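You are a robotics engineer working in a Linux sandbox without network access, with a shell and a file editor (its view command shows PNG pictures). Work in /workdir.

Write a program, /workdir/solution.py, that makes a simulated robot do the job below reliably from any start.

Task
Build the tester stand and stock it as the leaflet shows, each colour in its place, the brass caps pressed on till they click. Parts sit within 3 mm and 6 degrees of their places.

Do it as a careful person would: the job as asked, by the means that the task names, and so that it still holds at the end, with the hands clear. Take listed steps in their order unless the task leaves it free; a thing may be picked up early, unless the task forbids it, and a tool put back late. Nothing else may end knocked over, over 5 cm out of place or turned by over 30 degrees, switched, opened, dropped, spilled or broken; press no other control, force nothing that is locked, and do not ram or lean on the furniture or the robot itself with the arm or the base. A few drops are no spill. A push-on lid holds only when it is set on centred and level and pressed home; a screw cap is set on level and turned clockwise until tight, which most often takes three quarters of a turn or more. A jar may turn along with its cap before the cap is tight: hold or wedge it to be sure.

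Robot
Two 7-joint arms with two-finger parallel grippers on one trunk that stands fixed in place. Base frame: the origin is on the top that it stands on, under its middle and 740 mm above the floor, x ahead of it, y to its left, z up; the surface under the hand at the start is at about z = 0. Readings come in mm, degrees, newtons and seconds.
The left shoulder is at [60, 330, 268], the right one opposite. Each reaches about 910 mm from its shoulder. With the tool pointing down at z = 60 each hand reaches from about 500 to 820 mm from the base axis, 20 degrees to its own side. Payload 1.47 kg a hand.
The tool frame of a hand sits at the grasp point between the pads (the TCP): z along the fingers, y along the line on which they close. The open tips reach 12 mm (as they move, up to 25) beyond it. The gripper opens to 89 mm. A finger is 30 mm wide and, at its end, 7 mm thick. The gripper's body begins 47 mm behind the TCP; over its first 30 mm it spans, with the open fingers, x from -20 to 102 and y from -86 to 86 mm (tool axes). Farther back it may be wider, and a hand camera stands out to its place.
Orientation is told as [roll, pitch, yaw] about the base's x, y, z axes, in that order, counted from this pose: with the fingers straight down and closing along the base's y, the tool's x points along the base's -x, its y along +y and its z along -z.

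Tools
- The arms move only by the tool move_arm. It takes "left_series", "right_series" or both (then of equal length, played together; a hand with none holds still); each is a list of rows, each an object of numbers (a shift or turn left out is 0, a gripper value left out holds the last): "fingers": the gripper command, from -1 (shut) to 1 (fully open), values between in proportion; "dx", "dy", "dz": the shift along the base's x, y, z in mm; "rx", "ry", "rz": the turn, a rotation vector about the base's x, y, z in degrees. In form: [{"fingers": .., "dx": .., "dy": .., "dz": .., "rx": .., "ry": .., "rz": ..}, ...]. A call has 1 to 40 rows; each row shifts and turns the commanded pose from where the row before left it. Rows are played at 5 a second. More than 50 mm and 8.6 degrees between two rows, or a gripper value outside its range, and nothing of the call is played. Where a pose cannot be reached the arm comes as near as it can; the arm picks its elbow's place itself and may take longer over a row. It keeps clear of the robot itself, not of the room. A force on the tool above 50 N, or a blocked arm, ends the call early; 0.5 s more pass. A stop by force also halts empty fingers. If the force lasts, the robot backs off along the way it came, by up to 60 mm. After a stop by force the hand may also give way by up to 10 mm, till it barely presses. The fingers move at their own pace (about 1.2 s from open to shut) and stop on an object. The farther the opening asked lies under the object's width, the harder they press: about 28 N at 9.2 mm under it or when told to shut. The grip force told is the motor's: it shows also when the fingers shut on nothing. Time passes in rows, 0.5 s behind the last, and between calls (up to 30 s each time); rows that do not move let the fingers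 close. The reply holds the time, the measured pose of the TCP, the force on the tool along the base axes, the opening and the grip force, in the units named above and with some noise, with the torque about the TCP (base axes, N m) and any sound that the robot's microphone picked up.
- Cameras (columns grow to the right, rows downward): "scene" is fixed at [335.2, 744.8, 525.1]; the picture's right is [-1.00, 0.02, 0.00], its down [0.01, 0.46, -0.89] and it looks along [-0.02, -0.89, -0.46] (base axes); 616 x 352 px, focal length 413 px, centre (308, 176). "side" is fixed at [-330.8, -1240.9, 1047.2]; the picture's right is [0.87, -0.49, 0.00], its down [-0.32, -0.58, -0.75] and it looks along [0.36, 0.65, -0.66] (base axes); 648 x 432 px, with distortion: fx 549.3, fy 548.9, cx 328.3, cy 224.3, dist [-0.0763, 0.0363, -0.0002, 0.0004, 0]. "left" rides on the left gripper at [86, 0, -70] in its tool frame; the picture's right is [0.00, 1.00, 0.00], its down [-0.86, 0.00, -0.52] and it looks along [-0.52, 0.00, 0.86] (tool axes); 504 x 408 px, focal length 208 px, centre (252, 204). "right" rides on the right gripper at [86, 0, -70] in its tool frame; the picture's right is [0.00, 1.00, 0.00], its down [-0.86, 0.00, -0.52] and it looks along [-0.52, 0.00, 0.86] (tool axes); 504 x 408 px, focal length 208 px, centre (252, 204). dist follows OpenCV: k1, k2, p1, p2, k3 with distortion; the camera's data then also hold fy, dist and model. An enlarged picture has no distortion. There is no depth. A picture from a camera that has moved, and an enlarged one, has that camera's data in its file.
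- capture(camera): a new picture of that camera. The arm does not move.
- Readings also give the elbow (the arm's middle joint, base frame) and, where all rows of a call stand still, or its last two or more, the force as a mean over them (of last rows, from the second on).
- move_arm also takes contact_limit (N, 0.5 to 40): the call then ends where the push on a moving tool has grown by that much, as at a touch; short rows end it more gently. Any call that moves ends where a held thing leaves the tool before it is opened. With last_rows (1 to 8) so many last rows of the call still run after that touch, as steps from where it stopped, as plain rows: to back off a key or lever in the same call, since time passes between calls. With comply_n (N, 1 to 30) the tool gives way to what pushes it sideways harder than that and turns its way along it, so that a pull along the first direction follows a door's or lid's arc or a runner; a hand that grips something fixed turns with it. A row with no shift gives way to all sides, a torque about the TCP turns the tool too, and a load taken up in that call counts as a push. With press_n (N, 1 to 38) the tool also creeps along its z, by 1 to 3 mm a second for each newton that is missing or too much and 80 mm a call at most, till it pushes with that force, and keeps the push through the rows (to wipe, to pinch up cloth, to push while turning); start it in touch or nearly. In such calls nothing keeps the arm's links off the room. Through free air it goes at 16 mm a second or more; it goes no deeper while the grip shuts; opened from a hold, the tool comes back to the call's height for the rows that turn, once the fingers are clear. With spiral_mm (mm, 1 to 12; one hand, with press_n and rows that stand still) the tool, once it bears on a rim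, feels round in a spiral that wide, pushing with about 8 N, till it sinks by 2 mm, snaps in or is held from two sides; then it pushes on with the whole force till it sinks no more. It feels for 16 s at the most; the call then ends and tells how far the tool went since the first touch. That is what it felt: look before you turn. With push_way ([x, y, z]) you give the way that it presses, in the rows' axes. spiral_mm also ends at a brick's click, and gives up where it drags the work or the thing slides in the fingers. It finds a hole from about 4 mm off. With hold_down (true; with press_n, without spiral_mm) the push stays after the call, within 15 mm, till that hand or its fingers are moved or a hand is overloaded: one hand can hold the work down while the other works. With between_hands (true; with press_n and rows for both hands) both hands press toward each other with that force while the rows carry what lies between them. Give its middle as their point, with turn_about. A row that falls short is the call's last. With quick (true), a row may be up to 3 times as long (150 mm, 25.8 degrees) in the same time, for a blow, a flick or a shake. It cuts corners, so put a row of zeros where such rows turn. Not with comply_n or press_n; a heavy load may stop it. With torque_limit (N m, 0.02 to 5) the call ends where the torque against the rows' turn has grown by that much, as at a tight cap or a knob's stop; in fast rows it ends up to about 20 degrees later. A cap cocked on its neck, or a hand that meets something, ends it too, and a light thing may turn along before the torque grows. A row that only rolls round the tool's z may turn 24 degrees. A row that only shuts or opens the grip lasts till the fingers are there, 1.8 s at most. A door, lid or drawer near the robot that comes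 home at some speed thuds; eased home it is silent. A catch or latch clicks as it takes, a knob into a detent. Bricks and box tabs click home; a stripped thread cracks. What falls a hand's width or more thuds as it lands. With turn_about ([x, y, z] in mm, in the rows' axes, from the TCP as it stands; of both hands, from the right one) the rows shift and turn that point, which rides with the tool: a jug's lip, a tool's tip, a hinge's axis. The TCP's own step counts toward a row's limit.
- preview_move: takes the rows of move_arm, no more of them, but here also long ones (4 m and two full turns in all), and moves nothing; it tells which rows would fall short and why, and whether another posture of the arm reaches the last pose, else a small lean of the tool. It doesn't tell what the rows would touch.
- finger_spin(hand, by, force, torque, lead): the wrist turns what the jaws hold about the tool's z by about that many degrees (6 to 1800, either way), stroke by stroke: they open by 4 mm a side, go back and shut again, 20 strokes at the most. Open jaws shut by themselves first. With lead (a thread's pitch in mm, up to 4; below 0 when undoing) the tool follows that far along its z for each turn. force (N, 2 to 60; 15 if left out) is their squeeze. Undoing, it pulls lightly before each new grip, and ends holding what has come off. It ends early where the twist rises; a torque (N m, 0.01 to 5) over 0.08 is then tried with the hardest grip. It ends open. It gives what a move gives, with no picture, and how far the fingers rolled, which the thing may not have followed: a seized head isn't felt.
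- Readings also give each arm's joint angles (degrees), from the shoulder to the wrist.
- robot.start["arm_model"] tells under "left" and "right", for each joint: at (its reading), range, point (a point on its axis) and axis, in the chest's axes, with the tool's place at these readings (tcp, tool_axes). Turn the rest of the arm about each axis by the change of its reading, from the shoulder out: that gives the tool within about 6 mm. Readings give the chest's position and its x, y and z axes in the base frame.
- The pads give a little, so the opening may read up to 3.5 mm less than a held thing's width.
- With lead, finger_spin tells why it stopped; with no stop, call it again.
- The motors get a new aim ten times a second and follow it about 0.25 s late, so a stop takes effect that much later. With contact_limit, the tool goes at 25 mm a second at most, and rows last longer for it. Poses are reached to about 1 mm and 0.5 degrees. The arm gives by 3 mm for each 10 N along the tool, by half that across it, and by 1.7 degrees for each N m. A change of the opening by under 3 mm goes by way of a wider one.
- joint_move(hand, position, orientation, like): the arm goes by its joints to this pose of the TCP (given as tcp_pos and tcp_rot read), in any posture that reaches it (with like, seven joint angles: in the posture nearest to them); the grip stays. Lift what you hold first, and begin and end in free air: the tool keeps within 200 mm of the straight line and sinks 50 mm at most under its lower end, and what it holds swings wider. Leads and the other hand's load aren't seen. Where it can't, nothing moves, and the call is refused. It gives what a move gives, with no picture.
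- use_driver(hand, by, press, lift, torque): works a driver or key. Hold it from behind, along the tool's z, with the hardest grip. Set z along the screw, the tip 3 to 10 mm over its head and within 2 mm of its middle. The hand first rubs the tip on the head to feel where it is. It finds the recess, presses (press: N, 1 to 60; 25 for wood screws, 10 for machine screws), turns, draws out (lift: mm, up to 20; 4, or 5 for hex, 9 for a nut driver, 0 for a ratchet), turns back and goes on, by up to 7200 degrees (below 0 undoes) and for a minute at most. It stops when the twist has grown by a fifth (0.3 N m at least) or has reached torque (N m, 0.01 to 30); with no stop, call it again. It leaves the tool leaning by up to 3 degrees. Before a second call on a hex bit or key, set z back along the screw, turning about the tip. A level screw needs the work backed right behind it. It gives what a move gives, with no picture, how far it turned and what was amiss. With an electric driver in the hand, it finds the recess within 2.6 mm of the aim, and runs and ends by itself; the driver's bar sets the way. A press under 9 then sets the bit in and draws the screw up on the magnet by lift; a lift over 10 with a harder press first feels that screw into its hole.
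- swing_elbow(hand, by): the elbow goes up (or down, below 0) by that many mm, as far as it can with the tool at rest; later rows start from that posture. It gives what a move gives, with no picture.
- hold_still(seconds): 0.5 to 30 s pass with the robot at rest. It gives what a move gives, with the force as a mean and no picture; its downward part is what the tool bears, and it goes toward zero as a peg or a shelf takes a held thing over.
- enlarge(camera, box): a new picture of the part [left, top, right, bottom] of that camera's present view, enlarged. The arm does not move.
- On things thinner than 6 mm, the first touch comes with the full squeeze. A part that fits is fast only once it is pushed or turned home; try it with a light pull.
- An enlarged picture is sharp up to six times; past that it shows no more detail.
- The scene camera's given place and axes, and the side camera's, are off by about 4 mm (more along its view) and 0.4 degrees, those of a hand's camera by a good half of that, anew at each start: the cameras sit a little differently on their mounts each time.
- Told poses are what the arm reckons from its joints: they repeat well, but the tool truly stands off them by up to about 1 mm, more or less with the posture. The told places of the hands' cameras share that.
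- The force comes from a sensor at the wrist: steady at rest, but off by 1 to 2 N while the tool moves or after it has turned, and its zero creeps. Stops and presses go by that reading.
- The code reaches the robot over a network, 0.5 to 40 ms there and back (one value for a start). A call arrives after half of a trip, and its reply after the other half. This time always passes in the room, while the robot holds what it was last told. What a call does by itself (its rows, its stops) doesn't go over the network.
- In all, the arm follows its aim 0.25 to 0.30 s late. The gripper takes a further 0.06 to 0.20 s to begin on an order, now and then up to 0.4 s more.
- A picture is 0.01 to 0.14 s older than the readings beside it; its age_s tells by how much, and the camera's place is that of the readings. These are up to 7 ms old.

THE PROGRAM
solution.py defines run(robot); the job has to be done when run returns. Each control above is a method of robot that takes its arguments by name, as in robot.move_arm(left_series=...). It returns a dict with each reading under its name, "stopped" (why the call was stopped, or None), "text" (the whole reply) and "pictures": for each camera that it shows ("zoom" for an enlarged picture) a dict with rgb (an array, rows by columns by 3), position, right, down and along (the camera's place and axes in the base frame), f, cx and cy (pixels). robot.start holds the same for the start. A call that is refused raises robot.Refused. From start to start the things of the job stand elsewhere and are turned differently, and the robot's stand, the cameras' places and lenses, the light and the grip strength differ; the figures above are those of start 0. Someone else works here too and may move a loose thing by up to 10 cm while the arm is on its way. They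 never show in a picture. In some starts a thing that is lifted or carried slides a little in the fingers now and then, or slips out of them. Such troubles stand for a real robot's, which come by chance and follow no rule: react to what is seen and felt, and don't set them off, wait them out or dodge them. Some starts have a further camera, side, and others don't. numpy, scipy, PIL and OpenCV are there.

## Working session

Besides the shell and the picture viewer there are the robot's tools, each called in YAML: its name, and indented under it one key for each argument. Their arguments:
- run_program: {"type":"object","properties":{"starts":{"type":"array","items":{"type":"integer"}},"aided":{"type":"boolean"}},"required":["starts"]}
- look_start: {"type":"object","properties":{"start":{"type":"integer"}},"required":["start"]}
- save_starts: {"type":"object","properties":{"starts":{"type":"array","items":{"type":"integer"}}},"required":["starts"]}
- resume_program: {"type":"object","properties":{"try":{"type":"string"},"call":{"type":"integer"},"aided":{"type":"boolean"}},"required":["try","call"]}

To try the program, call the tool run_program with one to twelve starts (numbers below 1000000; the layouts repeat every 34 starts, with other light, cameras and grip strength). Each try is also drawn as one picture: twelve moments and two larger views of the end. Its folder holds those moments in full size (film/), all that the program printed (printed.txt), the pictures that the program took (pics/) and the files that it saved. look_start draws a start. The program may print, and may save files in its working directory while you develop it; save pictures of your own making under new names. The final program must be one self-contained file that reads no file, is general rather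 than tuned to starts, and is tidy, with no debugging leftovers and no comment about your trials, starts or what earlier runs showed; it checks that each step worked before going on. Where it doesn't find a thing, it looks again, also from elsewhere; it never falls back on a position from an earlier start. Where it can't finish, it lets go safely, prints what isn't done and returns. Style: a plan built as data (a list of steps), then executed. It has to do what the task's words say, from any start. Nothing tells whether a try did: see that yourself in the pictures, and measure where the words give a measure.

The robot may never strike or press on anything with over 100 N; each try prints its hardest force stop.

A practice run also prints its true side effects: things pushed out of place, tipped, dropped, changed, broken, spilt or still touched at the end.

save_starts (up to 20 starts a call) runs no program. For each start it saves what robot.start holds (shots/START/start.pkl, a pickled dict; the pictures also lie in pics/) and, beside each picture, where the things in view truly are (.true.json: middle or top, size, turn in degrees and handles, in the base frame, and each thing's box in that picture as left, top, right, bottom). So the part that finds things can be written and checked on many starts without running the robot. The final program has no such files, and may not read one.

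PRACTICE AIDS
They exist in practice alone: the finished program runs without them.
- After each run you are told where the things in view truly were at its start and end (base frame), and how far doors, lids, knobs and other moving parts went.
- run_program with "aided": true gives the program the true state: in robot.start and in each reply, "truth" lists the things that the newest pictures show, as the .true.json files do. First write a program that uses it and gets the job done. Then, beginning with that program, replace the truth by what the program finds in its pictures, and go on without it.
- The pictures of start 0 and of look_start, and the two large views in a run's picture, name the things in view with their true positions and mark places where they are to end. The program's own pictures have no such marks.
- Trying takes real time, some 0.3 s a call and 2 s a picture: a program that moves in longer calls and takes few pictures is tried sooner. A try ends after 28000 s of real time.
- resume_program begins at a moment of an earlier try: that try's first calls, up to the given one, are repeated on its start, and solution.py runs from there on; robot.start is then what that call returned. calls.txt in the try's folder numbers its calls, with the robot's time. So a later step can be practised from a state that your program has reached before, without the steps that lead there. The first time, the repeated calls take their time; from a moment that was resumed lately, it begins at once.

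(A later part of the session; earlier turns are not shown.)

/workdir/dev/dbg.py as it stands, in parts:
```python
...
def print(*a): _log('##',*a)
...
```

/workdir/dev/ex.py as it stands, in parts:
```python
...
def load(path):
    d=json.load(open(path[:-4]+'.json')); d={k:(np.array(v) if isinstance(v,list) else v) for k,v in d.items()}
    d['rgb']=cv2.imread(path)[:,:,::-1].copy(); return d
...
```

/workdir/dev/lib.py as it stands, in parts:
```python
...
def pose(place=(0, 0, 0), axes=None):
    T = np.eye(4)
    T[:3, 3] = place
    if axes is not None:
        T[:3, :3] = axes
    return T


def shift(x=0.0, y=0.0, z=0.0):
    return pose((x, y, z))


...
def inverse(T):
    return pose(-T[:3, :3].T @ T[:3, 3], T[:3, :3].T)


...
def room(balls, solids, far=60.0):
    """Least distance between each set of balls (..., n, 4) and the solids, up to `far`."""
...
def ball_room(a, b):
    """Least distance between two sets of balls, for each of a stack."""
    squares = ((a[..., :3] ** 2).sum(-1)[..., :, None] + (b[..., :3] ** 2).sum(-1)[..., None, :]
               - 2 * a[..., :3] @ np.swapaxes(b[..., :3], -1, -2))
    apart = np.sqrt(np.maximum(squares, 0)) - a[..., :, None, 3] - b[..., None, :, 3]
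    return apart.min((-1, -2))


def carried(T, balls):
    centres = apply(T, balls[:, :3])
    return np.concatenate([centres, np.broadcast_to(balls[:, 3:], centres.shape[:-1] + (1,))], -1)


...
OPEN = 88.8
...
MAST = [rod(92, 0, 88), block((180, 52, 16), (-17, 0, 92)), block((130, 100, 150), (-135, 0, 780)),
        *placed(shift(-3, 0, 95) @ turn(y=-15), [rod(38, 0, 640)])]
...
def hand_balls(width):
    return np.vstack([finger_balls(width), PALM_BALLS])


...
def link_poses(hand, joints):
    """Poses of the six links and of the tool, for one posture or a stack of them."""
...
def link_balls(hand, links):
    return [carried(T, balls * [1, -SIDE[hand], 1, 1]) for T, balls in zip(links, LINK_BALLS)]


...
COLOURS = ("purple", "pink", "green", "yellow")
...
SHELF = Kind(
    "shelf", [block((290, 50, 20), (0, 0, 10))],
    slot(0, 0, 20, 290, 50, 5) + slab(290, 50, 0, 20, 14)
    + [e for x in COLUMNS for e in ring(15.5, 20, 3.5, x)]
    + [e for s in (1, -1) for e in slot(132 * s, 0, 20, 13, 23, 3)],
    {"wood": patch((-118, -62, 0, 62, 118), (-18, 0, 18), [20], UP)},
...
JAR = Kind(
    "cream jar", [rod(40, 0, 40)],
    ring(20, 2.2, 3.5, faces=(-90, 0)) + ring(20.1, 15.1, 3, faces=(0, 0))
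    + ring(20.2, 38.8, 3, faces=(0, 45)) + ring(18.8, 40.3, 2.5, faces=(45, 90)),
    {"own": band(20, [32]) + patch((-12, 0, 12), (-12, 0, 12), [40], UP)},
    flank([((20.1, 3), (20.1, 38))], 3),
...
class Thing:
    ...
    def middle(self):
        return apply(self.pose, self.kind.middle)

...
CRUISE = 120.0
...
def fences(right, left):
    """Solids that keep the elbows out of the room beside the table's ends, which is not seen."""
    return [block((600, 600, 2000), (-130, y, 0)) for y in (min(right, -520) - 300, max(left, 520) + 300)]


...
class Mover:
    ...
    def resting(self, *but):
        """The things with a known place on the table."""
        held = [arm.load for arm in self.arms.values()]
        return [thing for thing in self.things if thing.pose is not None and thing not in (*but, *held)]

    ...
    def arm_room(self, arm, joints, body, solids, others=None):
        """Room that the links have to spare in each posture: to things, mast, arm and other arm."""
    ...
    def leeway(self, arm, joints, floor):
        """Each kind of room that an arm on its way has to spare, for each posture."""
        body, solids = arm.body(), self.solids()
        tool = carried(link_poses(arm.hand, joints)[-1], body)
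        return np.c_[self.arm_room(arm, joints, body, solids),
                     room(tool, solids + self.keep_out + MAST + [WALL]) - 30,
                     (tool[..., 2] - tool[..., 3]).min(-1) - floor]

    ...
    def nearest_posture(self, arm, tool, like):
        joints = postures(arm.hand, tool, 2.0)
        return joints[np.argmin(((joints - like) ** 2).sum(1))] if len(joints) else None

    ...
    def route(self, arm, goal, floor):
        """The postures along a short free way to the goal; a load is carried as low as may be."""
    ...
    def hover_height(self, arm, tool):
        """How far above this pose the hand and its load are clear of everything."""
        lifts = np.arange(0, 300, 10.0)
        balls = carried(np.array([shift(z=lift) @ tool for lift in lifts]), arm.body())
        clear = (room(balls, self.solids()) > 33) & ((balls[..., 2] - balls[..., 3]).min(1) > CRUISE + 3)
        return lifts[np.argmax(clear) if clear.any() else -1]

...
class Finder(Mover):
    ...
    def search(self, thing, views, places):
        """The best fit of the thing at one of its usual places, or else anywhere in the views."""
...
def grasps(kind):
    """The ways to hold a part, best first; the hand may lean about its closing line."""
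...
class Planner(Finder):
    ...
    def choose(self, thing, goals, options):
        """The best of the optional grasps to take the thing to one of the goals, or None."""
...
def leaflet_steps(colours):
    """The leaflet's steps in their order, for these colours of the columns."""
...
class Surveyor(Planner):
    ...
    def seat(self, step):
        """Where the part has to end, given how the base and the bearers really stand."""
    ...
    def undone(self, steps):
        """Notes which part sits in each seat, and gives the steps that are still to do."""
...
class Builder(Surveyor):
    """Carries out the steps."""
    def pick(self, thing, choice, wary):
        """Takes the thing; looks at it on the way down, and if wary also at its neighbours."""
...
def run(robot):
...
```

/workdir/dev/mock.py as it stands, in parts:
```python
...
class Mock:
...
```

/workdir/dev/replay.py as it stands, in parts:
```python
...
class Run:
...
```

```bash
cd /workdir/dev && cat > t9.py <<'E'
from vis import *
np.set_printoptions(suppress=True,precision=0,linewidth=200)
O=[o for s in(14,2) for o in pickle.load(open(f'/workdir/runs/021_start{s}/out.pkl','rb'))]
import collections
print(collections.Counter(o['msg'][:70] for o in O))
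def parts(hand,q):
    links=link_poses(hand,q); L=link_balls(hand,links); tool=carried(links[-1],hand_balls(OPEN))
    names=['l0','l1','l2','l3','l4','l5','tool']; B=L+[tool]; d={}
    for i in range(7):
        for j in range(i+3,7): d[names[i]+'-'+names[j]]=float(ball_room(B[i],B[j]))
        if i: d[names[i]+'-mast']=float(room(B[i][None],MAST,200.)[0])
    return d
for k,name in((1,'mast'),(2,'self'),(3,'other')):
    print(name)
    for lo in range(0,70,10):
        sel=[o for o in O if lo<=o['rooms'][-1,k]<lo+10 and np.delete(o['rooms'][-1,1:],k-1).min()>50]
        print('  ',lo,len(sel),'refused',sum(o['msg'][:3]=='REF' for o in sel),'dq',np.array([np.abs(o['q']-o['q1']).max() for o in sel if o['msg'][:3]!='REF']))
for o in O:
    if o['msg']:
        d=parts(o['hand'],o['q1']); k=sorted(d,key=d.get)[:2]
        print(o['hand'][0],o['q0'],o['q1'],'start',o['rooms'][0,1:],'min',o['rooms'][:,1:].min(0),'end',o['rooms'][-1,1:],[(a,round(d[a])) for a in k],o['msg'][:30])
E
python3 t9.py | cut -c1-230
```

```text
Counter({'': 262, 'REF it found no way there; nothing moved': 38})
mast
   0 5 refused 1 dq [0. 1. 2. 3.]
   10 9 refused 0 dq [56.  2.  2.  1.  1.  1.  0.  1.  1.]
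   20 9 refused 0 dq [1. 1. 2. 2. 1. 2. 3. 0. 5.]
   30 9 refused 0 dq [ 5.  5.  3.  1. 13.  2.  1.  1.  0.]
   40 11 refused 0 dq [1. 0. 0. 4. 2. 1. 2. 1. 1. 1. 0.]
   50 4 refused 0 dq [2. 1. 2. 1.]
   60 0 refused 0 dq []
self
   0 9 refused 5 dq [1. 1. 1. 7.]
   10 15 refused 2 dq [1. 3. 0. 0. 0. 3. 5. 0. 0. 1. 7. 3. 3.]
   20 12 refused 1 dq [0. 3. 0. 5. 2. 1. 1. 0. 2. 1. 1.]
   30 18 refused 0 dq [1. 0. 1. 1. 0. 2. 4. 3. 1. 0. 5. 3. 0. 1. 3. 2. 4. 5.]
   40 10 refused 0 dq [1. 2. 1. 6. 3. 1. 0. 2. 1. 4.]
   50 9 refused 0 dq [1. 1. 0. 1. 0. 0. 1. 2. 1.]
   60 3 refused 0 dq [1. 1. 1.]
other
   0 1 refused 1 dq []
   10 4 refused 1 dq [3. 0. 2.]
   20 7 refused 0 dq [1. 1. 1. 0. 3. 1. 4.]
   30 13 refused 2 dq [2. 0. 1. 1. 0. 0. 2. 2. 4. 1. 1.]
   40 9 refused 1 dq [2. 1. 1. 0. 0. 3. 1. 7.]
   50 5 refused 0 dq [3. 1. 1. 1. 1.]
   60 2 refused 0 dq [2. 1.]
r [-10. -47.  20.  62. -32. 151. -12.] [ 48.  35.  44.  79. -79. 160.  65.] start [100.  58. 423.] min [100.  20.  64.] end [200.  20.  64.] [('l3-tool', 20), ('l2-tool', 128)] REF it found no way there; not
r [-18. -10.  52. 124.  -6. 132.  73.] [-24. -11.  60. 126.   2. 142.  65.] start [200.  58. 381.] min [200.  17. 361.] end [200.  17. 361.] [('l1-tool', 17), ('l3-tool', 69)] REF it found no way there; not
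r [ -9. -37.  69.  96.  48.  99.  31.] [-12. -36.  71.  93.  39.  93.  39.] start [ 62. 170.  38.] min [ 62. 170.   5.] end [ 63. 176.   5.] [('l4-mast', 63), ('l3-mast', 65)] REF it found no way there; not
r [-12. -40.  61.  94.  51.  87.  55.] [ -8. -38.  70.  87.  73.  91.  48.] start [ 57. 179.  46.] min [ 22. 176.  18.] end [ 22. 176.  32.] [('l5-mast', 22), ('l4-mast', 35)] REF it found no way there; not
r [-12. -40.  61.  94.  51.  87.  55.] [-10. -47.  60.  91.  58.  92.  60.] start [ 57. 179.  46.] min [ 37. 172.  32.] end [ 37. 172.  32.] [('l5-mast', 37), ('l4-mast', 40)] REF it found no way there; not
r [-32. -44.  91.  94.  19. 146.  96.] [-41. -50.  85.  95.  21. 148.  98.] start [12. 47. 40.] min [11. 42. 40.] end [18. 42. 98.] [('l3-mast', 18), ('l3-tool', 42)] REF it found no way there; not
l [ 70.  -8.  29.  26. -14. 161. -22.] [ 72.  35.  51.  68. -21. 115. -28.] start [ 80.  32. 403.] min [37. 32. 18.] end [ 71. 144.  36.] [('tool-mast', 71), ('l4-mast', 90)] REF it found no way there; not
l [ 70.  -8.  29.  26. -14. 161. -22.] [ 58.  28.  47.  67.   7. 158. -42.] start [ 80.  32. 403.] min [32. 32. 30.] end [32. 49. 30.] [('tool-mast', 32), ('l3-tool', 49)] REF it found no way there; not
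l [ 68.  19.  29.  48.   0. 112. -39.] [ 67.  17.  30.  56.   6. 107. -48.] start [121. 146.  47.] min [113. 146.  31.] end [113. 152.  31.] [('l5-mast', 113), ('l4-mast', 117)] REF it found no way there; not
l [ 90.  25. -15.  71.  24. 146. -93.] [  91.   24.   -7.   65.   23.  154. -100.] start [82. 48. 46.] min [37. 24. 11.] end [37. 24. 11.] [('l3-tool', 24), ('tool-mast', 37)] REF it found no way there; not
l [ 78.  30.  -9.  80.  20. 159. -94.] [ 77.  29.  -6.  78.  17. 160. -92.] start [121.   9.  69.] min [121.   6.  57.] end [121.   6.  57.] [('l3-tool', 6), ('l2-tool', 70)] REF it found no way there; not
l [  69.   27.    7.   77.   27.  159. -100.] [  75.   21.   20.   79.   23.  155. -102.] start [90. 11. 39.] min [ 8. 11.  8.] end [ 8. 24. 23.] [('tool-mast', 8), ('l3-tool', 24)] REF it found no way there; not
l [  69.   27.    7.   77.   27.  159. -100.] [  73.   19.   16.   75.   38.  155. -108.] start [90. 11. 39.] min [13. 11. 32.] end [13. 27. 35.] [('tool-mast', 13), ('l3-tool', 27)] REF it found no way there; not
l [  64.  -11.    8.   68.   36.  165. -123.] [  69.  -10.    8.   68.   29.  169. -121.] start [ 83.  16. 310.] min [ 80.   6. 289.] end [ 80.   6. 289.] [('l3-tool', 6), ('l2-tool', 49)] REF it found no way there; not
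l [ 35.  18.  32. 103.  25. 150. -66.] [  6. -11.  62. 124.  11. 147. -67.] start [114.  47. 141.] min [ 74.  10. 141.] end [ 75.  10. 157.] [('l1-tool', 10), ('l3-tool', 55)] REF it found no way there; not
l [ 37.  17.  52.  98.  -1. 156. -62.] [ 63.  24.  39.  87.  -8. 161. -50.] start [66. 34. 49.] min [17. 34.  7.] end [17. 37.  9.] [('tool-mast', 17), ('l3-tool', 37)] REF it found no way there; not
r [-68. -44. -21.  46.   9.  98.  15.] [-69. -50. -17.  51.  17. 101.  14.] start [ 33. 175. 366.] min [  6. 170. 338.] end [  6. 170. 338.] [('l4-mast', 6), ('l5-mast', 15)] REF it found no way there; not
r [ 33.  -7.  36.  94.  25. 157.  19.] [ 42.  27.  54.  82.  53. 138.  12.] start [ 98.  41. 184.] min [10. 41. 33.] end [10. 90. 33.] [('tool-mast', 10), ('l3-tool', 90)] REF it found no way there; not
r [ 52.  37.  42.  65.  48. 158. -10.] [ 57.  28.  38.  58.  46. 157. -14.] start [100.  38.  33.] min [70. 38. 17.] end [70. 41. 38.] [('l3-tool', 41), ('tool-mast', 70)] REF it found no way there; not
r [ 52.  37.  42.  65.  48. 158. -10.] [ 55.  32.  42.  71.  52. 163.  -9.] start [100.  38.  33.] min [43. 25. 13.] end [43. 25. 13.] [('l3-tool', 25), ('tool-mast', 43)] REF it found no way there; not
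r [ 52.  37.  42.  65.  48. 158. -10.] [ 56.  29.  45.  64.  47. 154.  -7.] start [100.  38.  33.] min [53. 38.  9.] end [53. 48. 20.] [('l3-tool', 48), ('tool-mast', 53)] REF it found no way there; not
r [ 52.  37.  42.  65.  48. 158. -10.] [ 56.  33.  47.  65.  52. 163.  -2.] start [100.  38.  33.] min [32. 25. 11.] end [32. 25. 19.] [('l3-tool', 25), ('tool-mast', 32)] REF it found no way there; not
r [ 52.  37.  42.  65.  48. 158. -10.] [ 59.  30.  45.  69.  52. 163. -11.] start [100.  38.  33.] min [ 9. 25. 13.] end [ 9. 25. 35.] [('tool-mast', 9), ('l3-tool', 25)] REF it found no way there; not
r [ 52.  37.  42.  65.  48. 158. -10.] [ 54.  32.  43.  71.  42. 150.  -8.] start [100.  38.  33.] min [46. 38.  8.] end [46. 61.  8.] [('tool-mast', 46), ('l3-tool', 61)] REF it found no way there; not
r [ 55.   8.  32.  81.  30. 158.  54.] [ 59.   3.  20.  79.  33. 166.  62.] start [39. 38. 94.] min [39.  7. 94.] end [ 82.   7. 146.] [('l3-tool', 7), ('l2-tool', 56)] REF it found no way there; not
r [ 55.   8.  32.  81.  30. 158.  54.] [ 53.   6.  34.  88.  27. 171.  54.] start [39. 38. 94.] min [39.  8. 94.] end [ 73.   8. 119.] [('l3-tool', 8), ('l2-tool', 46)] REF it found no way there; not
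r [ 44.  26.  54.  86.  11. 138.  26.] [ 45.  30.  53.  81.  16. 139.  23.] start [26. 92. 21.] min [26. 88. 20.] end [26. 88. 20.] [('tool-mast', 26), ('l3-tool', 88)] REF it found no way there; not
r [ 46.  24.  49.  86.  10. 138.  23.] [ 48.  25.  53.  82.  10. 139.  20.] start [39. 90. 20.] min [17. 89. 20.] end [17. 89. 23.] [('tool-mast', 17), ('l3-tool', 89)] REF it found no way there; not
r [ 46.  25.  48.  88.  10. 136.  24.] [ 43.  13.  44.  97.  21. 123.  40.] start [33. 96.  6.] min [ 5. 96.  6.] end [  5. 127.  50.] [('tool-mast', 5), ('l3-tool', 127)] REF it found no way there; not
r [51. 16. 54. 91. -7. 98. 12.] [50. 17. 54. 92. -9. 98. 14.] start [ 73. 175.  23.] min [ 70. 174.  17.] end [ 70. 174.  17.] [('tool-mast', 70), ('l4-mast', 120)] REF it found no way there; not
l [ 59. -22.  68.  44. -52. 119.   9.] [ 69.   7.  23.  43. -41. 170. -56.] start [ 42. 132.  32.] min [3. 7. 8.] end [105.   7.   8.] [('l3-tool', 7), ('l2-tool', 57)] REF it found no way there; not
l [ 33. -37.  58.  57. -77. 159. -14.] [ 32. -53.  72.  61. -69. 152. -10.] start [106.  36.  20.] min [106.  36.  20.] end [147.  55.  41.] [('l3-tool', 55), ('tool-mast', 147)] REF it found no way there; not
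l [  -3.   32.  155.   94.   22.  114. -151.] [   8.   32.  149.   97.   22.  112. -153.] start [ 26. 115.  28.] min [  9. 115.   7.] end [  9. 118.   7.] [('l4-mast', 9), ('l5-mast', 27)] REF it found no way there; not
l [  30.   31.  165.   89.   32.  152. -137.] [  34.   28.  161.   92.   25.  161. -139.] start [178.  38.  28.] min [175.  15.  14.] end [175.  15.  14.] [('l3-tool', 15), ('l2-tool', 71)] REF it found no way there; not
l [ 27.  37. 155.  89.  35. 149. -95.] [ 38.  27. 162.  84.  40. 159. -91.] start [81. 38. 35.] min [81. 10. 12.] end [193.  10.  12.] [('l3-tool', 10), ('l2-tool', 82)] REF it found no way there; not
l [ 27.  37. 155.  89.  35. 149. -95.] [ 33.  39. 165. 104.  41. 159. -95.] start [81. 38. 35.] min [81. 10. 27.] end [185.  10.  31.] [('l3-tool', 10), ('l2-tool', 81)] REF it found no way there; not
l [ 19.  43. 153.  96.  37. 133. -84.] [ 23.  38. 144.  93.  42. 140. -75.] start [49. 85. 18.] min [ 9. 68.  6.] end [ 9. 68.  6.] [('l4-mast', 9), ('l5-mast', 34)] REF it found no way there; not
l [ 19.  43. 153.  96.  37. 133. -84.] [  8.  75. 156.  84.  15. 160. -92.] start [49. 85. 18.] min [49.  5. 16.] end [200.   5.  92.] [('l3-tool', 5), ('l2-tool', 69)] REF it found no way there; not
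```

```bash
cd /workdir/dev && cat > t10.py <<'E'
from replay import *
from mock import Mock
def builder(run,n):
    R=Run(run); l=R.L[n]; b=Builder(Mock(int(run.split('start')[1])%34))
    for t,(k,c,T,h) in zip(b.things,l['things']): t.pose=T; t.holder=b.base if h else None
    for h,a in b.arms.items(): a.joints=l['joints'][h]; a.tool=a.aim=link_poses(h,a.joints)[-1]
    a=b.arms[l['hand']]; a.width=l['width']
    if l['load'] is not None: a.load=b.things[l['load']]; a.hold=inverse(l['tool'])@a.load.pose; a.gripped=a.width
    b.keep_out=fences(-760,520)
    return b,a
if __name__=='__main__':
    b,a=builder('020_start14',315)
    th=[t for t in b.parts if t.kind is JAR and t.colour=='yellow'][0]; st=leaflet_steps(COLOURS)[10]
    print(th.pose.round(2))
    ch=b.choose(th,[b.seat(st)],grasps(JAR)); print(ch.cost,ch.pick.cost,ch.place.cost,ch.pick.joints,ch.place.joints)
    for q in (ch.place.joints,[66,-25,-16,153,78,-9,-25],[61,-22,-16,156,53,12,-59]):
        print([T[:3,3].round() for T in link_poses('right',np.array(q,float))], b.arm_room(a,np.array([q],float),hand_balls(40),[]))
E
python3 t10.py; cd ..; awk '$1>=486 && $1<=498' runs/020_start13/log.txt | grep -E "swing|REF|play|CHOOSE" | cut -c1-150;  awk '$1>=572 && $1<=584' runs/020_start13/log.txt | grep -E "swing|REF|play|CHOOSE" | cut -c1-150; awk '$1>=178 && $1<=181' runs/020_start14/log.txt | grep -E "swing|REF|play|CHOOSE" | cut -c1-150;
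```

```text
[[  0.9  -0.3   0.  417.8]
 [  0.3   0.9  -0.3  49.2]
 [  0.1   0.3   1.    5.9]
 [  0.    0.    0.    1. ]]
3.059362987237628 0.12885640785024066 2.639881579387387 [ 48.6  19.6  -1.9 126.3  -4.5  26.3 -70. ] [ 66.  -11.6  -1.1 165.5 143.9 -24.4 100. ]
[array([  60., -330.,  268.]), array([  60., -330.,  268.]), array([  58., -337.,  565.]), array([  58., -337.,  565.]), array([ 150., -137.,  292.]), array([ 150., -137.,  292.]), array([ 224., -215.,   57.])] [[ 40.   35.   25.  282.6]]
[array([  60., -330.,  268.]), array([  60., -330.,  268.]), array([  41., -407.,  555.]), array([  41., -407.,  555.]), array([ 224., -149.,  401.]), array([ 224., -149.,  401.]), array([421., -56., 262.])] [[ 40.   35.   95.9 311.2]]
[array([  60., -330.,  268.]), array([  60., -330.,  268.]), array([  42., -392.,  558.]), array([  42., -392.,  558.]), array([ 235., -164.,  373.]), array([ 235., -164.,  373.]), array([368., -26., 201.])] [[ 40.   35.   86.7 275.8]]
 486  807   play r 4 [  -0.2    0.3 -118.    -0.    -0.    -0.4] w58.0 F [-0.3  0.  -0.1] err [0.1 0.1 0.1 0.  0.  0. ] moved [  -0.1    0.6 -118.1] 
 488  810   play r 8 [  0.3  -0.1 -21.3  -0.    0.    0. ] w58.0 F [0.  0.1 0. ] err [-0.5  0.2 -0.5 -0.1  0.   0. ] moved [ -0.3   0.1 -21.8] 
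 489  812   play r 1 [0. 0. 0. 0. 0. 0.] w42.0 F [ 0.2 -0.2  0.5] err [-0.4  0.2 -0.5  0.   0.  -0. ] moved [0.1 0.  0. ] 
 490  814   play r 8 [  0.   0. 140.   0.   0.   0.] w42.0 F [-0.1  0.1 -0.4] err [-0.8 -0.1 -0.1 -0.1  0.1  0. ] moved [ -0.4  -0.3 140.4] 
 491  814 REFUSED joint_move it found no way there; nothing moved
 492  816   swing r [30, -35, -12, 148, 48, 33, 30] [ 448. -140.  336.] dq 1
 493  816 REFUSED joint_move it found no way there; nothing moved
 494  817   swing r [44, -36, -16, 147, 72, 11, 45] [ 484. -136.  388.] dq 1
 495  817 REFUSED joint_move it found no way there; nothing moved
 496  820   swing r [4, -38, -6, 148, 4, 77, 4] [ 312. -313.  230.] dq 0
 497  821   swing r [2, -34, -3, 151, -2, 78, 0] [ 291. -338.  194.] dq 0
 572  944   play r 4 [  -0.4    0.3 -118.2   -0.    -0.    -0.1] w58.0 F [ 0.2  0.  -0.1] err [-0.3  0.5  0.1 -0.1  0.   0.1] moved [  -0.8    0.4 -11
 574  946   play r 8 [  0.2   0.1 -21.5   0.    0.   -0. ] w58.0 F [ 0.  -0.1  0.1] err [-0.4  0.1 -0.2 -0.1  0.   0.1] moved [  0.1  -0.3 -21.9] 
 575  948   play r 1 [0. 0. 0. 0. 0. 0.] w42.0 F [0.  0.1 0.3] err [-0.4  0.1 -0.2 -0.1  0.   0.1] moved [0. 0. 0.] 
 576  950   play r 8 [  0.   0. 140.   0.   0.   0.] w42.0 F [-0.2  0.1 -0.3] err [-0.7 -0.3 -0.1 -0.1  0.1  0.1] moved [ -0.3  -0.4 140.1] 
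 577  952   swing r [-7, -66, -23, 170, 16, 73, 6] [ 268. -307.  209.] dq 1
 578  952 REFUSED joint_move it found no way there; nothing moved
 579  954   swing r [26, -66, -12, 169, 68, 28, 23] [ 374. -177.  362.] dq 1
 580  954 REFUSED joint_move it found no way there; nothing moved
 581  955   swing r [42, -66, -5, 168, 92, 7, 33] [ 368. -150.  376.] dq 2
 582  956   swing r [62, -66, -2, 168, 116, -19, 42] [ 323. -138.  331.] dq 1
 582  956   swing r [62, -66, -2, 168, 116, -19, 42] [ 323. -138.  331.] dq 1
 582  956   swing r [62, -66, -2, 168, 116, -19, 42] [ 323. -138.  331.] dq 1
 583  958   swing r [77, -38, -9, 149, 158, -65, 79] [ 198. -214.  235.] dq 1
 584  959   swing r [75, -34, -8, 157, 157, -53, 82] [ 198. -214.  174.] dq 2
 178  302 CHOOSE green serum bottle ('left', '2.2', 'w30', 'tilt 30')
 179  307   swing l [43, -40, 32, 160, 8, 84, 153] [120. 195. 151.] dq 2
```

```bash
cd /workdir/dev && cat > t11.py <<'E'
from vis import *
import re
np.set_printoptions(suppress=True,precision=0,linewidth=200)
def meas(h,a,b):
    T=link_poses(h,np.linspace(a,b,30))[-1]; g=T[:,2,:3]
    an=lambda v:np.degrees(np.arccos(np.clip(g@v,-1,1)))
    return 'from start %3.0f ends %3.0f excess %3.0f  zaxis %s dq %3.0f'%(an(g[0]).max(),an(g[0])[-1],(an(g[0])+an(g[-1])).max()-an(g[0])[-1],np.degrees(np.arccos(-T[[0,15,29],2,2])),np.abs(np.array(a)-b).max())
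A=np.array
q0=A([61,-22,-16,156,53,12,-59]);q1=A([66,-25,-16,153,78,-9,-25])
print('ok ',meas('right',q0,q1)); print('REF',meas('right',q0,q0+2*(q1-q0))); print('REF',meas('right',q0,q0+4*(q1-q0))); print('REF',meas('right',q1,q1+(q1-q0)))
print('REF',meas('right',q1,A([59,7,-12,121,-2,45,-72]))); print('REF',meas('right',q1,A([60,-10,-12,137,38,18,-48]))); print('ok ',meas('right',q1,A([63,-17,-14,145,58,4,-37])));print('ok ',meas('right',A([60,-10,-12,137,38,18,-48]),A([59,7,-12,121,-2,45,-72])))
p1=A([46,-23,23,131,9,96,74]);p2=A([52,-1,13,106,10,100,-2]);p3=A([57,43,2,57,12,107,-153]);p0=2*p1-p2
print('REF',meas('left',p0,p3));print('REF',meas('left',p0,p2));print('ok ',meas('left',p0,p1));print('ok ',meas('left',p1,p2));print('ok ',meas('left',p2,p3))
r0=A([2,-34,-3,151,-2,78,0]);r1=A([30,-35,-12,148,48,33,30]);r2=A([44,-36,-16,147,72,11,45])
print('REF',meas('right',r0,2*r1-r0));print('ok ',meas('right',r0,r1));print('REF',meas('right',r1,2*r1-r0));print('ok ',meas('right',r1,r2));print('REF',meas('right',r2,2*r1-r0));print('ok ',meas('right',r2,A([4,-38,-6,148,4,77,4])))
s0=A([-7,-66,-23,170,16,73,6]);s1=A([26,-66,-12,169,68,28,23]);s2=A([42,-66,-5,168,92,7,33]);s3=A([62,-66,-2,168,116,-19,42]);s4=A([77,-38,-9,149,158,-65,79])
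print('REF',meas('right',s0,s3));print('ok ',meas('right',s0,s1));print('REF',meas('right',s1,s3));print('ok ',meas('right',s1,s2));print('ok ',meas('right',s2,s3));print('ok ',meas('right',s3,s4))
# accepted moves with a load
out=[]
for f in glob.glob('/workdir/runs/020_*/log.txt'):
    last={};load=False
    for l in open(f):
        m=re.search(r'play (.) .* w([\d.]+) ',l)
        if m and ' 1 [0. 0. 0. 0. 0. 0.]' in l: w=float(m[2]); load=w<pw and w>2
        if m: pw=float(m[2]); 
        m=re.search(r'swing (.) (\[.*?\])',l)
        if m:
            q=A(eval(m[2]))
            if load and m[1] in last: out.append(meas({'l':'left','r':'right'}[m[1]],last[m[1]],q))
            last[m[1]]=q
for o in sorted(out,key=lambda o:-int(o[11:14]))[:12]: print(o)
print()
for o in sorted(out,key=lambda o:-int(o[31:34]))[:12]: print(o)
E
python3 t11.py
```

```text
ok  from start  31 ends  31 excess   1  zaxis [41. 48. 53.] dq  34
REF from start  59 ends  59 excess   7  zaxis [41. 53. 51.] dq  68
REF from start  68 ends  55 excess  48  zaxis [41. 51. 17.] dq 136
REF from start  35 ends  35 excess   1  zaxis [53. 54. 51.] dq  34
REF from start  59 ends  59 excess  19  zaxis [53. 38.  8.] dq  80
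REF from start  37 ends  37 excess   2  zaxis [53. 50. 40.] dq  40
ok  from start  20 ends  20 excess   0  zaxis [53. 52. 50.] dq  20
ok  from start  42 ends  42 excess   2  zaxis [40. 24.  8.] dq  40
REF from start  57 ends   1 excess 112  zaxis [31. 27. 30.] dq 303
REF from start  57 ends  56 excess  27  zaxis [31. 25. 27.] dq 152
ok  from start  44 ends  44 excess   4  zaxis [31. 27. 25.] dq  76
ok  from start  39 ends  39 excess   3  zaxis [25. 26. 27.] dq  76
ok  from start  56 ends  56 excess  15  zaxis [27. 29. 30.] dq 151
REF from start  58 ends  51 excess  53  zaxis [15. 53. 66.] dq 100
ok  from start  50 ends  50 excess   7  zaxis [15. 27. 52.] dq  50
REF from start  54 ends  54 excess   6  zaxis [52. 68. 66.] dq  50
ok  from start  28 ends  28 excess   1  zaxis [52. 61. 67.] dq  24
REF from start  32 ends  32 excess   1  zaxis [67. 69. 66.] dq  26
ok  from start  57 ends  57 excess  17  zaxis [67. 43. 10.] dq  68
REF from start  54 ends  54 excess  26  zaxis [36. 73. 70.] dq 100
ok  from start  38 ends  38 excess   4  zaxis [36. 58. 73.] dq  52
REF from start  43 ends  43 excess   3  zaxis [73. 78. 70.] dq  48
ok  from start  21 ends  21 excess   0  zaxis [73. 77. 79.] dq  24
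ok  from start  25 ends  25 excess   0  zaxis [79. 76. 70.] dq  26
ok  from start  56 ends  56 excess   7  zaxis [70. 43. 15.] dq  46
from start 102 ends 102 excess   4  zaxis [31. 55. 84.] dq  61
from start  96 ends  96 excess  32  zaxis [31. 55. 66.] dq 148
from start  92 ends  92 excess   8  zaxis [58. 25. 34.] dq  74
from start  86 ends  86 excess  10  zaxis [84. 76. 46.] dq  84
from start  75 ends  75 excess  21  zaxis [15. 38. 60.] dq  88
from start  74 ends  74 excess   8  zaxis [46.  7. 42.] dq  48
from start  74 ends  74 excess   4  zaxis [60. 46. 36.] dq 125
from start  71 ends  71 excess   3  zaxis [30. 10. 41.] dq  68
from start  71 ends  71 excess   3  zaxis [47. 30. 31.] dq  58
from start  67 ends  67 excess  14  zaxis [45. 12. 27.] dq  72
from start  67 ends   1 excess 133  zaxis [30. 36. 31.] dq 307
from start  67 ends  67 excess  27  zaxis [32. 34. 36.] dq 125

from start  67 ends   1 excess 133  zaxis [30. 36. 31.] dq 307
from start  60 ends   1 excess 118  zaxis [31. 29. 31.] dq 312
from start  56 ends   1 excess 113  zaxis [31. 26. 32.] dq 287
from start  55 ends   1 excess 109  zaxis [31. 24. 32.] dq 236
from start  54 ends   1 excess 106  zaxis [31. 23. 31.] dq 270
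from start  51 ends   1 excess 101  zaxis [32. 19. 32.] dq 254
from start  50 ends   1 excess 101  zaxis [31. 20. 32.] dq 254
from start  48 ends   1 excess  96  zaxis [31. 20. 32.] dq 241
from start  48 ends   1 excess  96  zaxis [31. 17. 31.] dq 241
from start  48 ends   0 excess  95  zaxis [31. 17. 31.] dq 243
from start  47 ends   2 excess  94  zaxis [30. 18. 32.] dq 185
from start  47 ends   2 excess  94  zaxis [30. 16. 32.] dq 239
```

```bash
cd /workdir/dev && cat > t12.py <<'E'
from t10 import *
b,a=builder('020_start15',98)
th=[t for t in b.parts if t.kind is SHELF][0]; steps=leaflet_steps(COLOURS); b.undone(steps); st=steps[2]
ch=b.choose(th,[b.seat(st)],grasps(SHELF)); print(ch.cost,ch.pick.joints,ch.place.joints)
b,a=builder('020_start15',103); b.undone(steps)
tool=ch.place.part@inverse(a.hold); h=b.hover_height(a,tool); goal=b.nearest_posture(a,shift(z=h)@tool,ch.place.joints); print(h,a.joints,goal)
print(b.leeway(a,np.array([a.joints,goal]),CRUISE))
for i in range(3):
    t=time.time()
    try: print(b.route(a,goal,CRUISE),time.time()-t)
    except Setback as e: print(e,time.time()-t)
for t in b.resting(): print(t,t.middle())
E
python3 t12.py
```

```text
0.19458615869037854 [-21.7   5.9   1.1 144.3  11.1  33.7 130. ] [  6.   -2.3  46.1 141.5   2.5  40.1 -40. ]
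60.0 [-19.2 -10.3  -2.3 138.8   7.3  54.5 134.1] [  7.2 -11.6  43.8 137.1  10.1  51.9 -46. ]
[[ 40.   35.  129.  391.2  30.   10.7]
 [ 40.   35.  104.7 182.1   9.9  17.7]]
[[-10.3   1.8   8.9 126.1 -16.9  31.8  94.2]
 [ 14.4  -3.8  25.9 122.2  15.9  50.3   0.4]
 [  7.2 -11.6  43.8 137.1  10.1  51.9 -46. ]] 3.6854612827301025
[[-48.6  10.   42.4 103.3  22.3  64.1  60.7]
 [  7.2 -11.6  43.8 137.1  10.1  51.9 -46. ]] 0.7429611682891846
no free way for the right arm 4.18221640586853
base [280.  -14.7  20.7]
leaflet [577.3 282.3 133.8]
rack [ 345.6 -325.5   24.1]
board [319.7 282.1  12.2]
cheek [305.8 117.2  57.9]
cheek [ 306.5 -146.1   57.4]
purple serum bottle [117.3  94.6  57.2]
pink serum bottle [410.2 247.5  65.7]
green serum bottle [425.4 -31.2  56.7]
yellow serum bottle [509.2 137.1  31.5]
purple cream jar [327.  355.5  38.3]
pink cream jar [145.4 273.3  29. ]
green cream jar [317.6 225.8  38. ]
yellow cream jar [237.7 435.6  28.8]
purple name plate [ 334.9 -236.8   35.1]
pink name plate [ 224.6 -237.3   34.8]
green name plate [ 391.7 -237.1   26. ]
yellow name plate [ 280.4 -236.9   34.6]
forked post [ 460.5 -294.7  129.8]
forked post [ 460.6 -239.6  128.8]
header sign [ 345.5 -350.2   44.1]
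brass cap [437.1 120.4  15.6]
brass cap [102.4 159.6  15.6]
```

```bash
cd /workdir && head -42 runs/020_start15/log.txt | cut -c1-200 | grep -E "mounts|search"; grep mounts runs/020_start{2,13,14}/log.txt runs/016*/log.txt| cut -c1-160; grep -E "search" runs/020_start15/log.txt | head -30 | cut -c1-120; awk '$1>=40 && $1<=64' runs/020_start15/log.txt | grep -E "play|swing|base|cheek" | cut -c1-170
```

```text
  25   36   search base ('48/95 n1534', array([279.9, -20. ,  19.6]), 0) 
  25   36   mounts 8 [0.97, -0.95, -10.39, 0.36, 0.06, -0.08] [-0.67, -1.44, -1.84, -0.09, 0.05, 0.27]
  25   36   search leaflet ('56/97 n440', array([577.1, 282.7, 134.3]), 0) 
  25   36   search rack ('47/78 n564', array([ 345.8, -324.9,   24. ]), 0) 
  25   36   search board ('63/86 n594', array([319.8, 280.3,  11.7]), 0) 
  25   36   mounts 8 [1.14, -1.87, -12.43, 0.21, 0.05, -0.08] [-1.99, -1.66, -2.29, -0.11, 0.22, 0.25]
  25   36   search cheek ('59/88 n425', array([ 325.3, -295.3,   58.4]), 0) 
  25   36   search cheek ('53/91 n470', array([ 240.3, -295.4,   58.2]), 1) 
  25   36   search purple name plate ('61/87 n148', array([ 335.2, -236.9,   34.9]), 1) 
  25   36   search pink name plate ('68/43 n163', array([ 225.1, -237.2,   34.9]), 0) 
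  25   36   search green name plate ('53/63 n165', array([ 390.4, -237.1,   34.6]), 0) 
  25   36   search yellow name plate ('69/60 n164', array([ 280.4, -236.9,   34.7]), 0) 
  25   36   search forked post ('56/77 n473', array([ 460.5, -294.6,  129.5]), 0) 
  25   36   search forked post ('55/66 n367', array([ 460.6, -239.6,  128.7]), 0) 
  25   36   search header sign ('73/71 n794', array([ 345.5, -350.2,   44.1]), 0) 
  25   36   search shelf ('74/97 n985', array([ 420.7, -447.7,   28.2]), 7) 
  25   36   search purple serum bottle ('45/81 n340', array([117.3,  94.6,  57.2]), 0) 
  25   36   search pink serum bottle ('48/71 n291', array([410.4, 247.4,  65. ]), 0) 
  25   36   search green serum bottle ('42/78 n289', array([425.5, -31.3,  56.2]), 0) 
  25   36   search yellow serum bottle ('42/62 n58', array([509.4, 137. ,  31.1]), 96) 
  25   36   search purple cream jar ('56/96 n502', array([327. , 355.5,  38.3]), 2) 
  25   36   search pink cream jar ('49/97 n393', array([145.2, 273.5,  29.1]), 2) 
  25   36   search green cream jar ('58/93 n364', array([317.6, 225.8,  37.8]), 2) 
  25   36   search yellow cream jar ('52/92 n376', array([236.7, 436. ,  28.2]), 3) 
  25   36   search brass cap ('59/94 n340', array([437.3, 120.4,  15.9]), 6) 
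  25   36   search brass cap ('59/90 n302', array([102.6, 159.6,  15.9]), 4) 
runs/020_start2/log.txt:  25   40   mounts 8 [1.19, -0.17, -0.83, 0.07, 0.06, 0.19] [0.19, 1.18, 0.83, -0.3, 0.12, 0.03]
runs/020_start2/log.txt:  25   40   mounts 8 [0.67, -0.92, -2.59, -0.08, 0.08, 0.23] [0.24, 0.89, 0.19, -0.34, 0.12, 0.03]
runs/020_start2/log.txt:  43  102   mounts 16 [1.01, -0.43, -2.13, -0.04, 0.03, 0.21] [-0.03, 1.6, 0.73, -0.25, 0.16, -0.01]
runs/020_start13/log.txt:  25   40   mounts 8 [1.28, 0.6, -2.02, -0.03, -0.11, -0.3] [-1.06, 1.01, 1.7, 0.18, -0.03, -0.09]
runs/020_start13/log.txt:  25   40   mounts 8 [0.92, -0.55, -3.84, -0.19, -0.1, -0.22] [-2.3, 0.96, 1.63, 0.18, 0.15, -0.17]
runs/020_start13/log.txt:  43  105   mounts 16 [2.0, -0.24, -3.25, -0.13, -0.24, -0.11] [-2.34, 1.58, 2.32, 0.26, 0.18, -0.33]
runs/020_start14/log.txt:  24   40   mounts 8 [-0.1, -0.71, -1.08, 0.27, 0.05, 0.12] [0.19, -2.71, -3.71, 0.0, 0.12, -0.19]
runs/020_start14/log.txt:  24   40   mounts 8 [0.22, -0.65, -1.99, 0.26, 0.02, 0.12] [0.03, -2.94, -4.21, -0.03, 0.14, -0.21]
runs/020_start14/log.txt:  42  102   mounts 16 [0.19, 0.01, -1.43, 0.33, 0.03, 0.09] [1.1, -2.73, -3.63, -0.0, 0.02, -0.21]
runs/016_start13/log.txt:  23   41   mounts 8 [0.85, 0.3, -2.82, -0.07, -0.08, -0.09] [-0.8, 0.96, 1.85, 0.2, -0.07, -0.2]
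runs/016_start13/log.txt:  23   41   mounts 8 [1.09, -0.36, -4.2, -0.16, -0.12, -0.06] [-1.66, 0.99, 1.68, 0.2, 0.06, -0.27]
runs/016_start13/log.txt:  41  103   mounts 16 [1.96, 0.03, -3.25, -0.09, -0.23, -0.03] [-1.7, 1.91, 2.49, 0.31, 0.08, -0.34]
runs/016_start14/log.txt:  23   41   mounts 8 [0.35, -1.19, -3.36, 0.19, 0.04, 0.23] [0.9, -2.48, -3.6, 0.06, 0.11, -0.3]
runs/016_start14/log.txt:  23   41   mounts 8 [0.67, -0.19, -3.15, 0.28, -0.01, 0.2] [0.84, -2.07, -4.01, 0.1, 0.11, -0.25]
runs/016_start14/log.txt:  41  105   mounts 16 [-0.05, 0.38, -1.7, 0.39, 0.08, 0.13] [0.52, -2.21, -4.04, 0.08, 0.11, -0.14]
runs/016_start15/log.txt:  23   38   mounts 8 [0.91, -2.24, -11.32, 0.21, 0.08, -0.11] [-0.85, -0.56, -1.41, -0.01, 0.11, 0.29]
runs/016_start15/log.txt:  23   38   mounts 8 [1.29, -3.12, -12.68, 0.09, 0.04, -0.12] [-2.06, -0.9, -1.82, -0.04, 0.26, 0.29]
runs/016_start15/log.txt:  42  102   mounts 16 [1.52, 4.63, -10.57, 0.69, -0.02, -0.08] [-0.93, 6.53, 0.34, 0.57, 0.15, 0.25]
runs/016_start2/log.txt:  23   44   mounts 8 [1.21, 0.28, -0.92, 0.04, 0.16, 0.03] [0.52, 0.7, 0.57, -0.33, 0.1, -0.19]
runs/016_start2/log.txt:  23   44   mounts 8 [-0.01, -1.29, -2.35, -0.13, 0.14, 0.15] [0.36, 0.62, 0.11, -0.35, 0.09, -0.07]
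runs/016_start2/log.txt:  41  105   mounts 16 [0.99, -1.02, -1.66, -0.08, 0.02, 0.13] [0.49, 1.59, 0.85, -0.24, 0.06, -0.02]
  25   36   search base ('48/95 n1534', array([279.9, -20. ,  19.6]), 0) 
  25   36   search leaflet ('56/97 n440', array([577.1, 282.7, 134.3]), 0) 
  25   36   search rack ('47/78 n564', array([ 345.8, -324.9,   24. ]), 0) 
  25   36   search board ('63/86 n594', array([319.8, 280.3,  11.7]), 0) 
  25   36   search cheek ('59/88 n425', array([ 325.3, -295.3,   58.4]), 0) 
  25   36   search cheek ('53/91 n470', array([ 240.3, -295.4,   58.2]), 1) 
  25   36   search purple name plate ('61/87 n148', array([ 335.2, -236.9,   34.9]), 1) 
  25   36   search pink name plate ('68/43 n163', array([ 225.1, -237.2,   34.9]), 0) 
  25   36   search green name plate ('53/63 n165', array([ 390.4, -237.1,   34.6]), 0) 
  25   36   search yellow name plate ('69/60 n164', array([ 280.4, -236.9,   34.7]), 0) 
  25   36   search forked post ('56/77 n473', array([ 460.5, -294.6,  129.5]), 0) 
  25   36   search forked post ('55/66 n367', array([ 460.6, -239.6,  128.7]), 0) 
  25   36   search header sign ('73/71 n794', array([ 345.5, -350.2,   44.1]), 0) 
  25   36   search shelf ('74/97 n985', array([ 420.7, -447.7,   28.2]), 7) 
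  25   36   search purple serum bottle ('45/81 n340', array([117.3,  94.6,  57.2]), 0) 
  25   36   search pink serum bottle ('48/71 n291', array([410.4, 247.4,  65. ]), 0) 
  25   36   search green serum bottle ('42/78 n289', array([425.5, -31.3,  56.2]), 0) 
  25   36   search yellow serum bottle ('42/62 n58', array([509.4, 137. ,  31.1]), 96) 
  25   36   search purple cream jar ('56/96 n502', array([327. , 355.5,  38.3]), 2) 
  25   36   search pink cream jar ('49/97 n393', array([145.2, 273.5,  29.1]), 2) 
  25   36   search green cream jar ('58/93 n364', array([317.6, 225.8,  37.8]), 2) 
  25   36   search yellow cream jar ('52/92 n376', array([236.7, 436. ,  28.2]), 3) 
  25   36   search brass cap ('59/94 n340', array([437.3, 120.4,  15.9]), 6) 
  25   36   search brass cap ('59/90 n302', array([102.6, 159.6,  15.9]), 4) 
  41   96   swing l [60, -6, 3, 130, 0, 56, -72] [252. -49. 193.] dq 2
  43   98   swing l [52, -1, 4, 124, 0, 57, 11] [308. -48. 192.] dq 25
  44   98 CHOOSE cheek ('left', '0.4', 'w50', 'tilt 0')
  44   98 CHOOSE cheek ('right', '1.8', 'w50', 'tilt 30')
  45  101   swing l [66, 48, 1, 61, 0, 71, -23] [ 325. -296.  140.] dq 2
  46  101   fit cheek [46] 63/80 n128 LOOSE [ 0.2  2.5 -1.3  0.3 -0.4  0. ] 
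  46  101   fit cheek [46] 44/80 n126 STANDING [-5.4  5.7  0.3 -0.  -0.   3.8] 
  47  101   fit cheek [47] 55/86 n112 LOOSE [ 1.   2.1 -0.9  0.4 -0.4  0.3] 
  47  101   fit cheek [47] 35/86 n132 STANDING [-1.2 -5.2 -0.5  0.   0.   0.1] 
  47  101   fit cheek [47] 55/86 n112 LOOSE [ 0.   0.  -0.1 -0.  -0.  -0. ] 
  47  101   fit cheek [47] 35/86 n132 STANDING [-1.2 -5.3 -0.5  0.   0.   0.1] 
  48  104   play l 2 [  0.9   2.  -49.    0.4  -0.4   0.3] w66.0 F [ 0.1 -0.1  0. ] err [-0.2  0.2  0.2 -0.2  0.2 -0.1] moved [  0.8   2.5 -48.3] 
  49  104   fit cheek [49] 66/87 n115 LOOSE [-0.3  0.3  0.8 -0.2  0.   0.3] 
  49  104   fit cheek [49] 31/89 n116 STANDING [-0.   1.1  1.  -0.1  0.  -2.9] 
  49  104   fit cheek [47, 49] 56/92 n227 LOOSE [ 0.1 -0.7  0.8  0.9 -0.1 -0.2] 
  49  104   fit cheek [47, 49] 30/92 n269 STANDING [ 0.5 -2.4 -1.4  0.  -0.1 -6.1] 
  50  107   play l 7 [ -0.2  -0.6 -20.3   0.7  -0.    0.1] w66.0 F [-0.4  0.2  0.2] err [ 0.4 -0.3 -0.3 -0.   0.2 -0.2] moved [  0.4  -1.1 -20.8] 
  51  108   play l 1 [0. 0. 0. 0. 0. 0.] w50.1 F [ 0.  -0.1  0.3] err [ 0.2 -0.3 -0.5 -0.   0.2 -0.2] moved [-0.2  0.  -0.2] 
  52  110   play l 7 [  0.   0. 110.   0.   0.   0.] w50.1 F [ 0.1  0.1 -0.4] err [ 0.2  0.6 -0.5  0.1  0.2 -0.2] moved [  0.    0.9 110. ] 
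  53  114   swing l [37, -25, 5, 149, 2, 56, 130] [306. 113. 180.] dq 1
  55  114   fit cheek [54, 55] 75/89 n123 GRIPPED [ 0.1  0.2  0.3  0.1  0.2 -0.1] 
  55  114   fit cheek [54, 55] 76/89 n125 SLID [-0.5  0.2  0.9  0.1  0.6 -0.1] 
  55  114   fit cheek [54, 55] 77/89 n125 SLIPPED [-0.8  0.1  1.2  0.2  0.9 -0. ] 
  55  114   fit base [54, 55] 86/89 n350 FLAT [-0.2 -0.3 -0.7  0.3  0.1  0. ] 
  56  119   play l 3 [ -0.3  -0.6 -88.    0.1   0.   -0.1] w50.1 F [-0.1  0.1 -0.3] err [-0.8  0.4 -0.3  0.  -0.2 -0. ] moved [ -1.2  -0.5 -88. ] 
  58  119   fit base [57, 58] 77/83 n153 FLAT [ 0.6 -0.8 -0.2  0.1  0.   0.1] 
  59  120   play l 1 [ 1.2 -0.9 -0.7 -0.3  0.1  0.1] w50.1 F [-0.1  0.1 -0.4] err [-0.3 -0.1 -0.4 -0.2  0.2 -0.1] moved [ 1.7 -1.5 -0.9] 
  60  120   play l 1 [-0.5  0.5  0.2  0.2 -0.4  0.1] w50.1 F [-0.2  0.2 -0.4] err [-0.3 -0.7 -0.2  0.1  0.1 -0.3] moved [-0.5  0.   0.4] 
  61  121   play l 1 [-0.   0.5 -0.2 -0.3  0.1  0.1] w50.1 F [ 0.2  0.1 -0.6] err [-0.1 -0.  -0.2 -0.1 -0.   0.1] moved [ 0.2  1.2 -0.2] 
  62  125   play l 16 [  0.   0. -21.   0.   0.   0.] w50.1 F [-0.2 -0.2  0.6] err [0. 0. 0. 0. 0. 0.] moved [  0.2  -0.5 -19. ] stopped in row 16 (left hand): the force 
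  63  126   play l 4 [0. 0. 0. 0. 0. 0.] w50.1 F [-0.1 -0.4  4.2] err [0. 0. 0. 0. 0. 0.] moved [ 0.  -0.3 -0.1] 
  63  126 ## SINK cheek at -132 mm proud 0.9 wiggles 0
```

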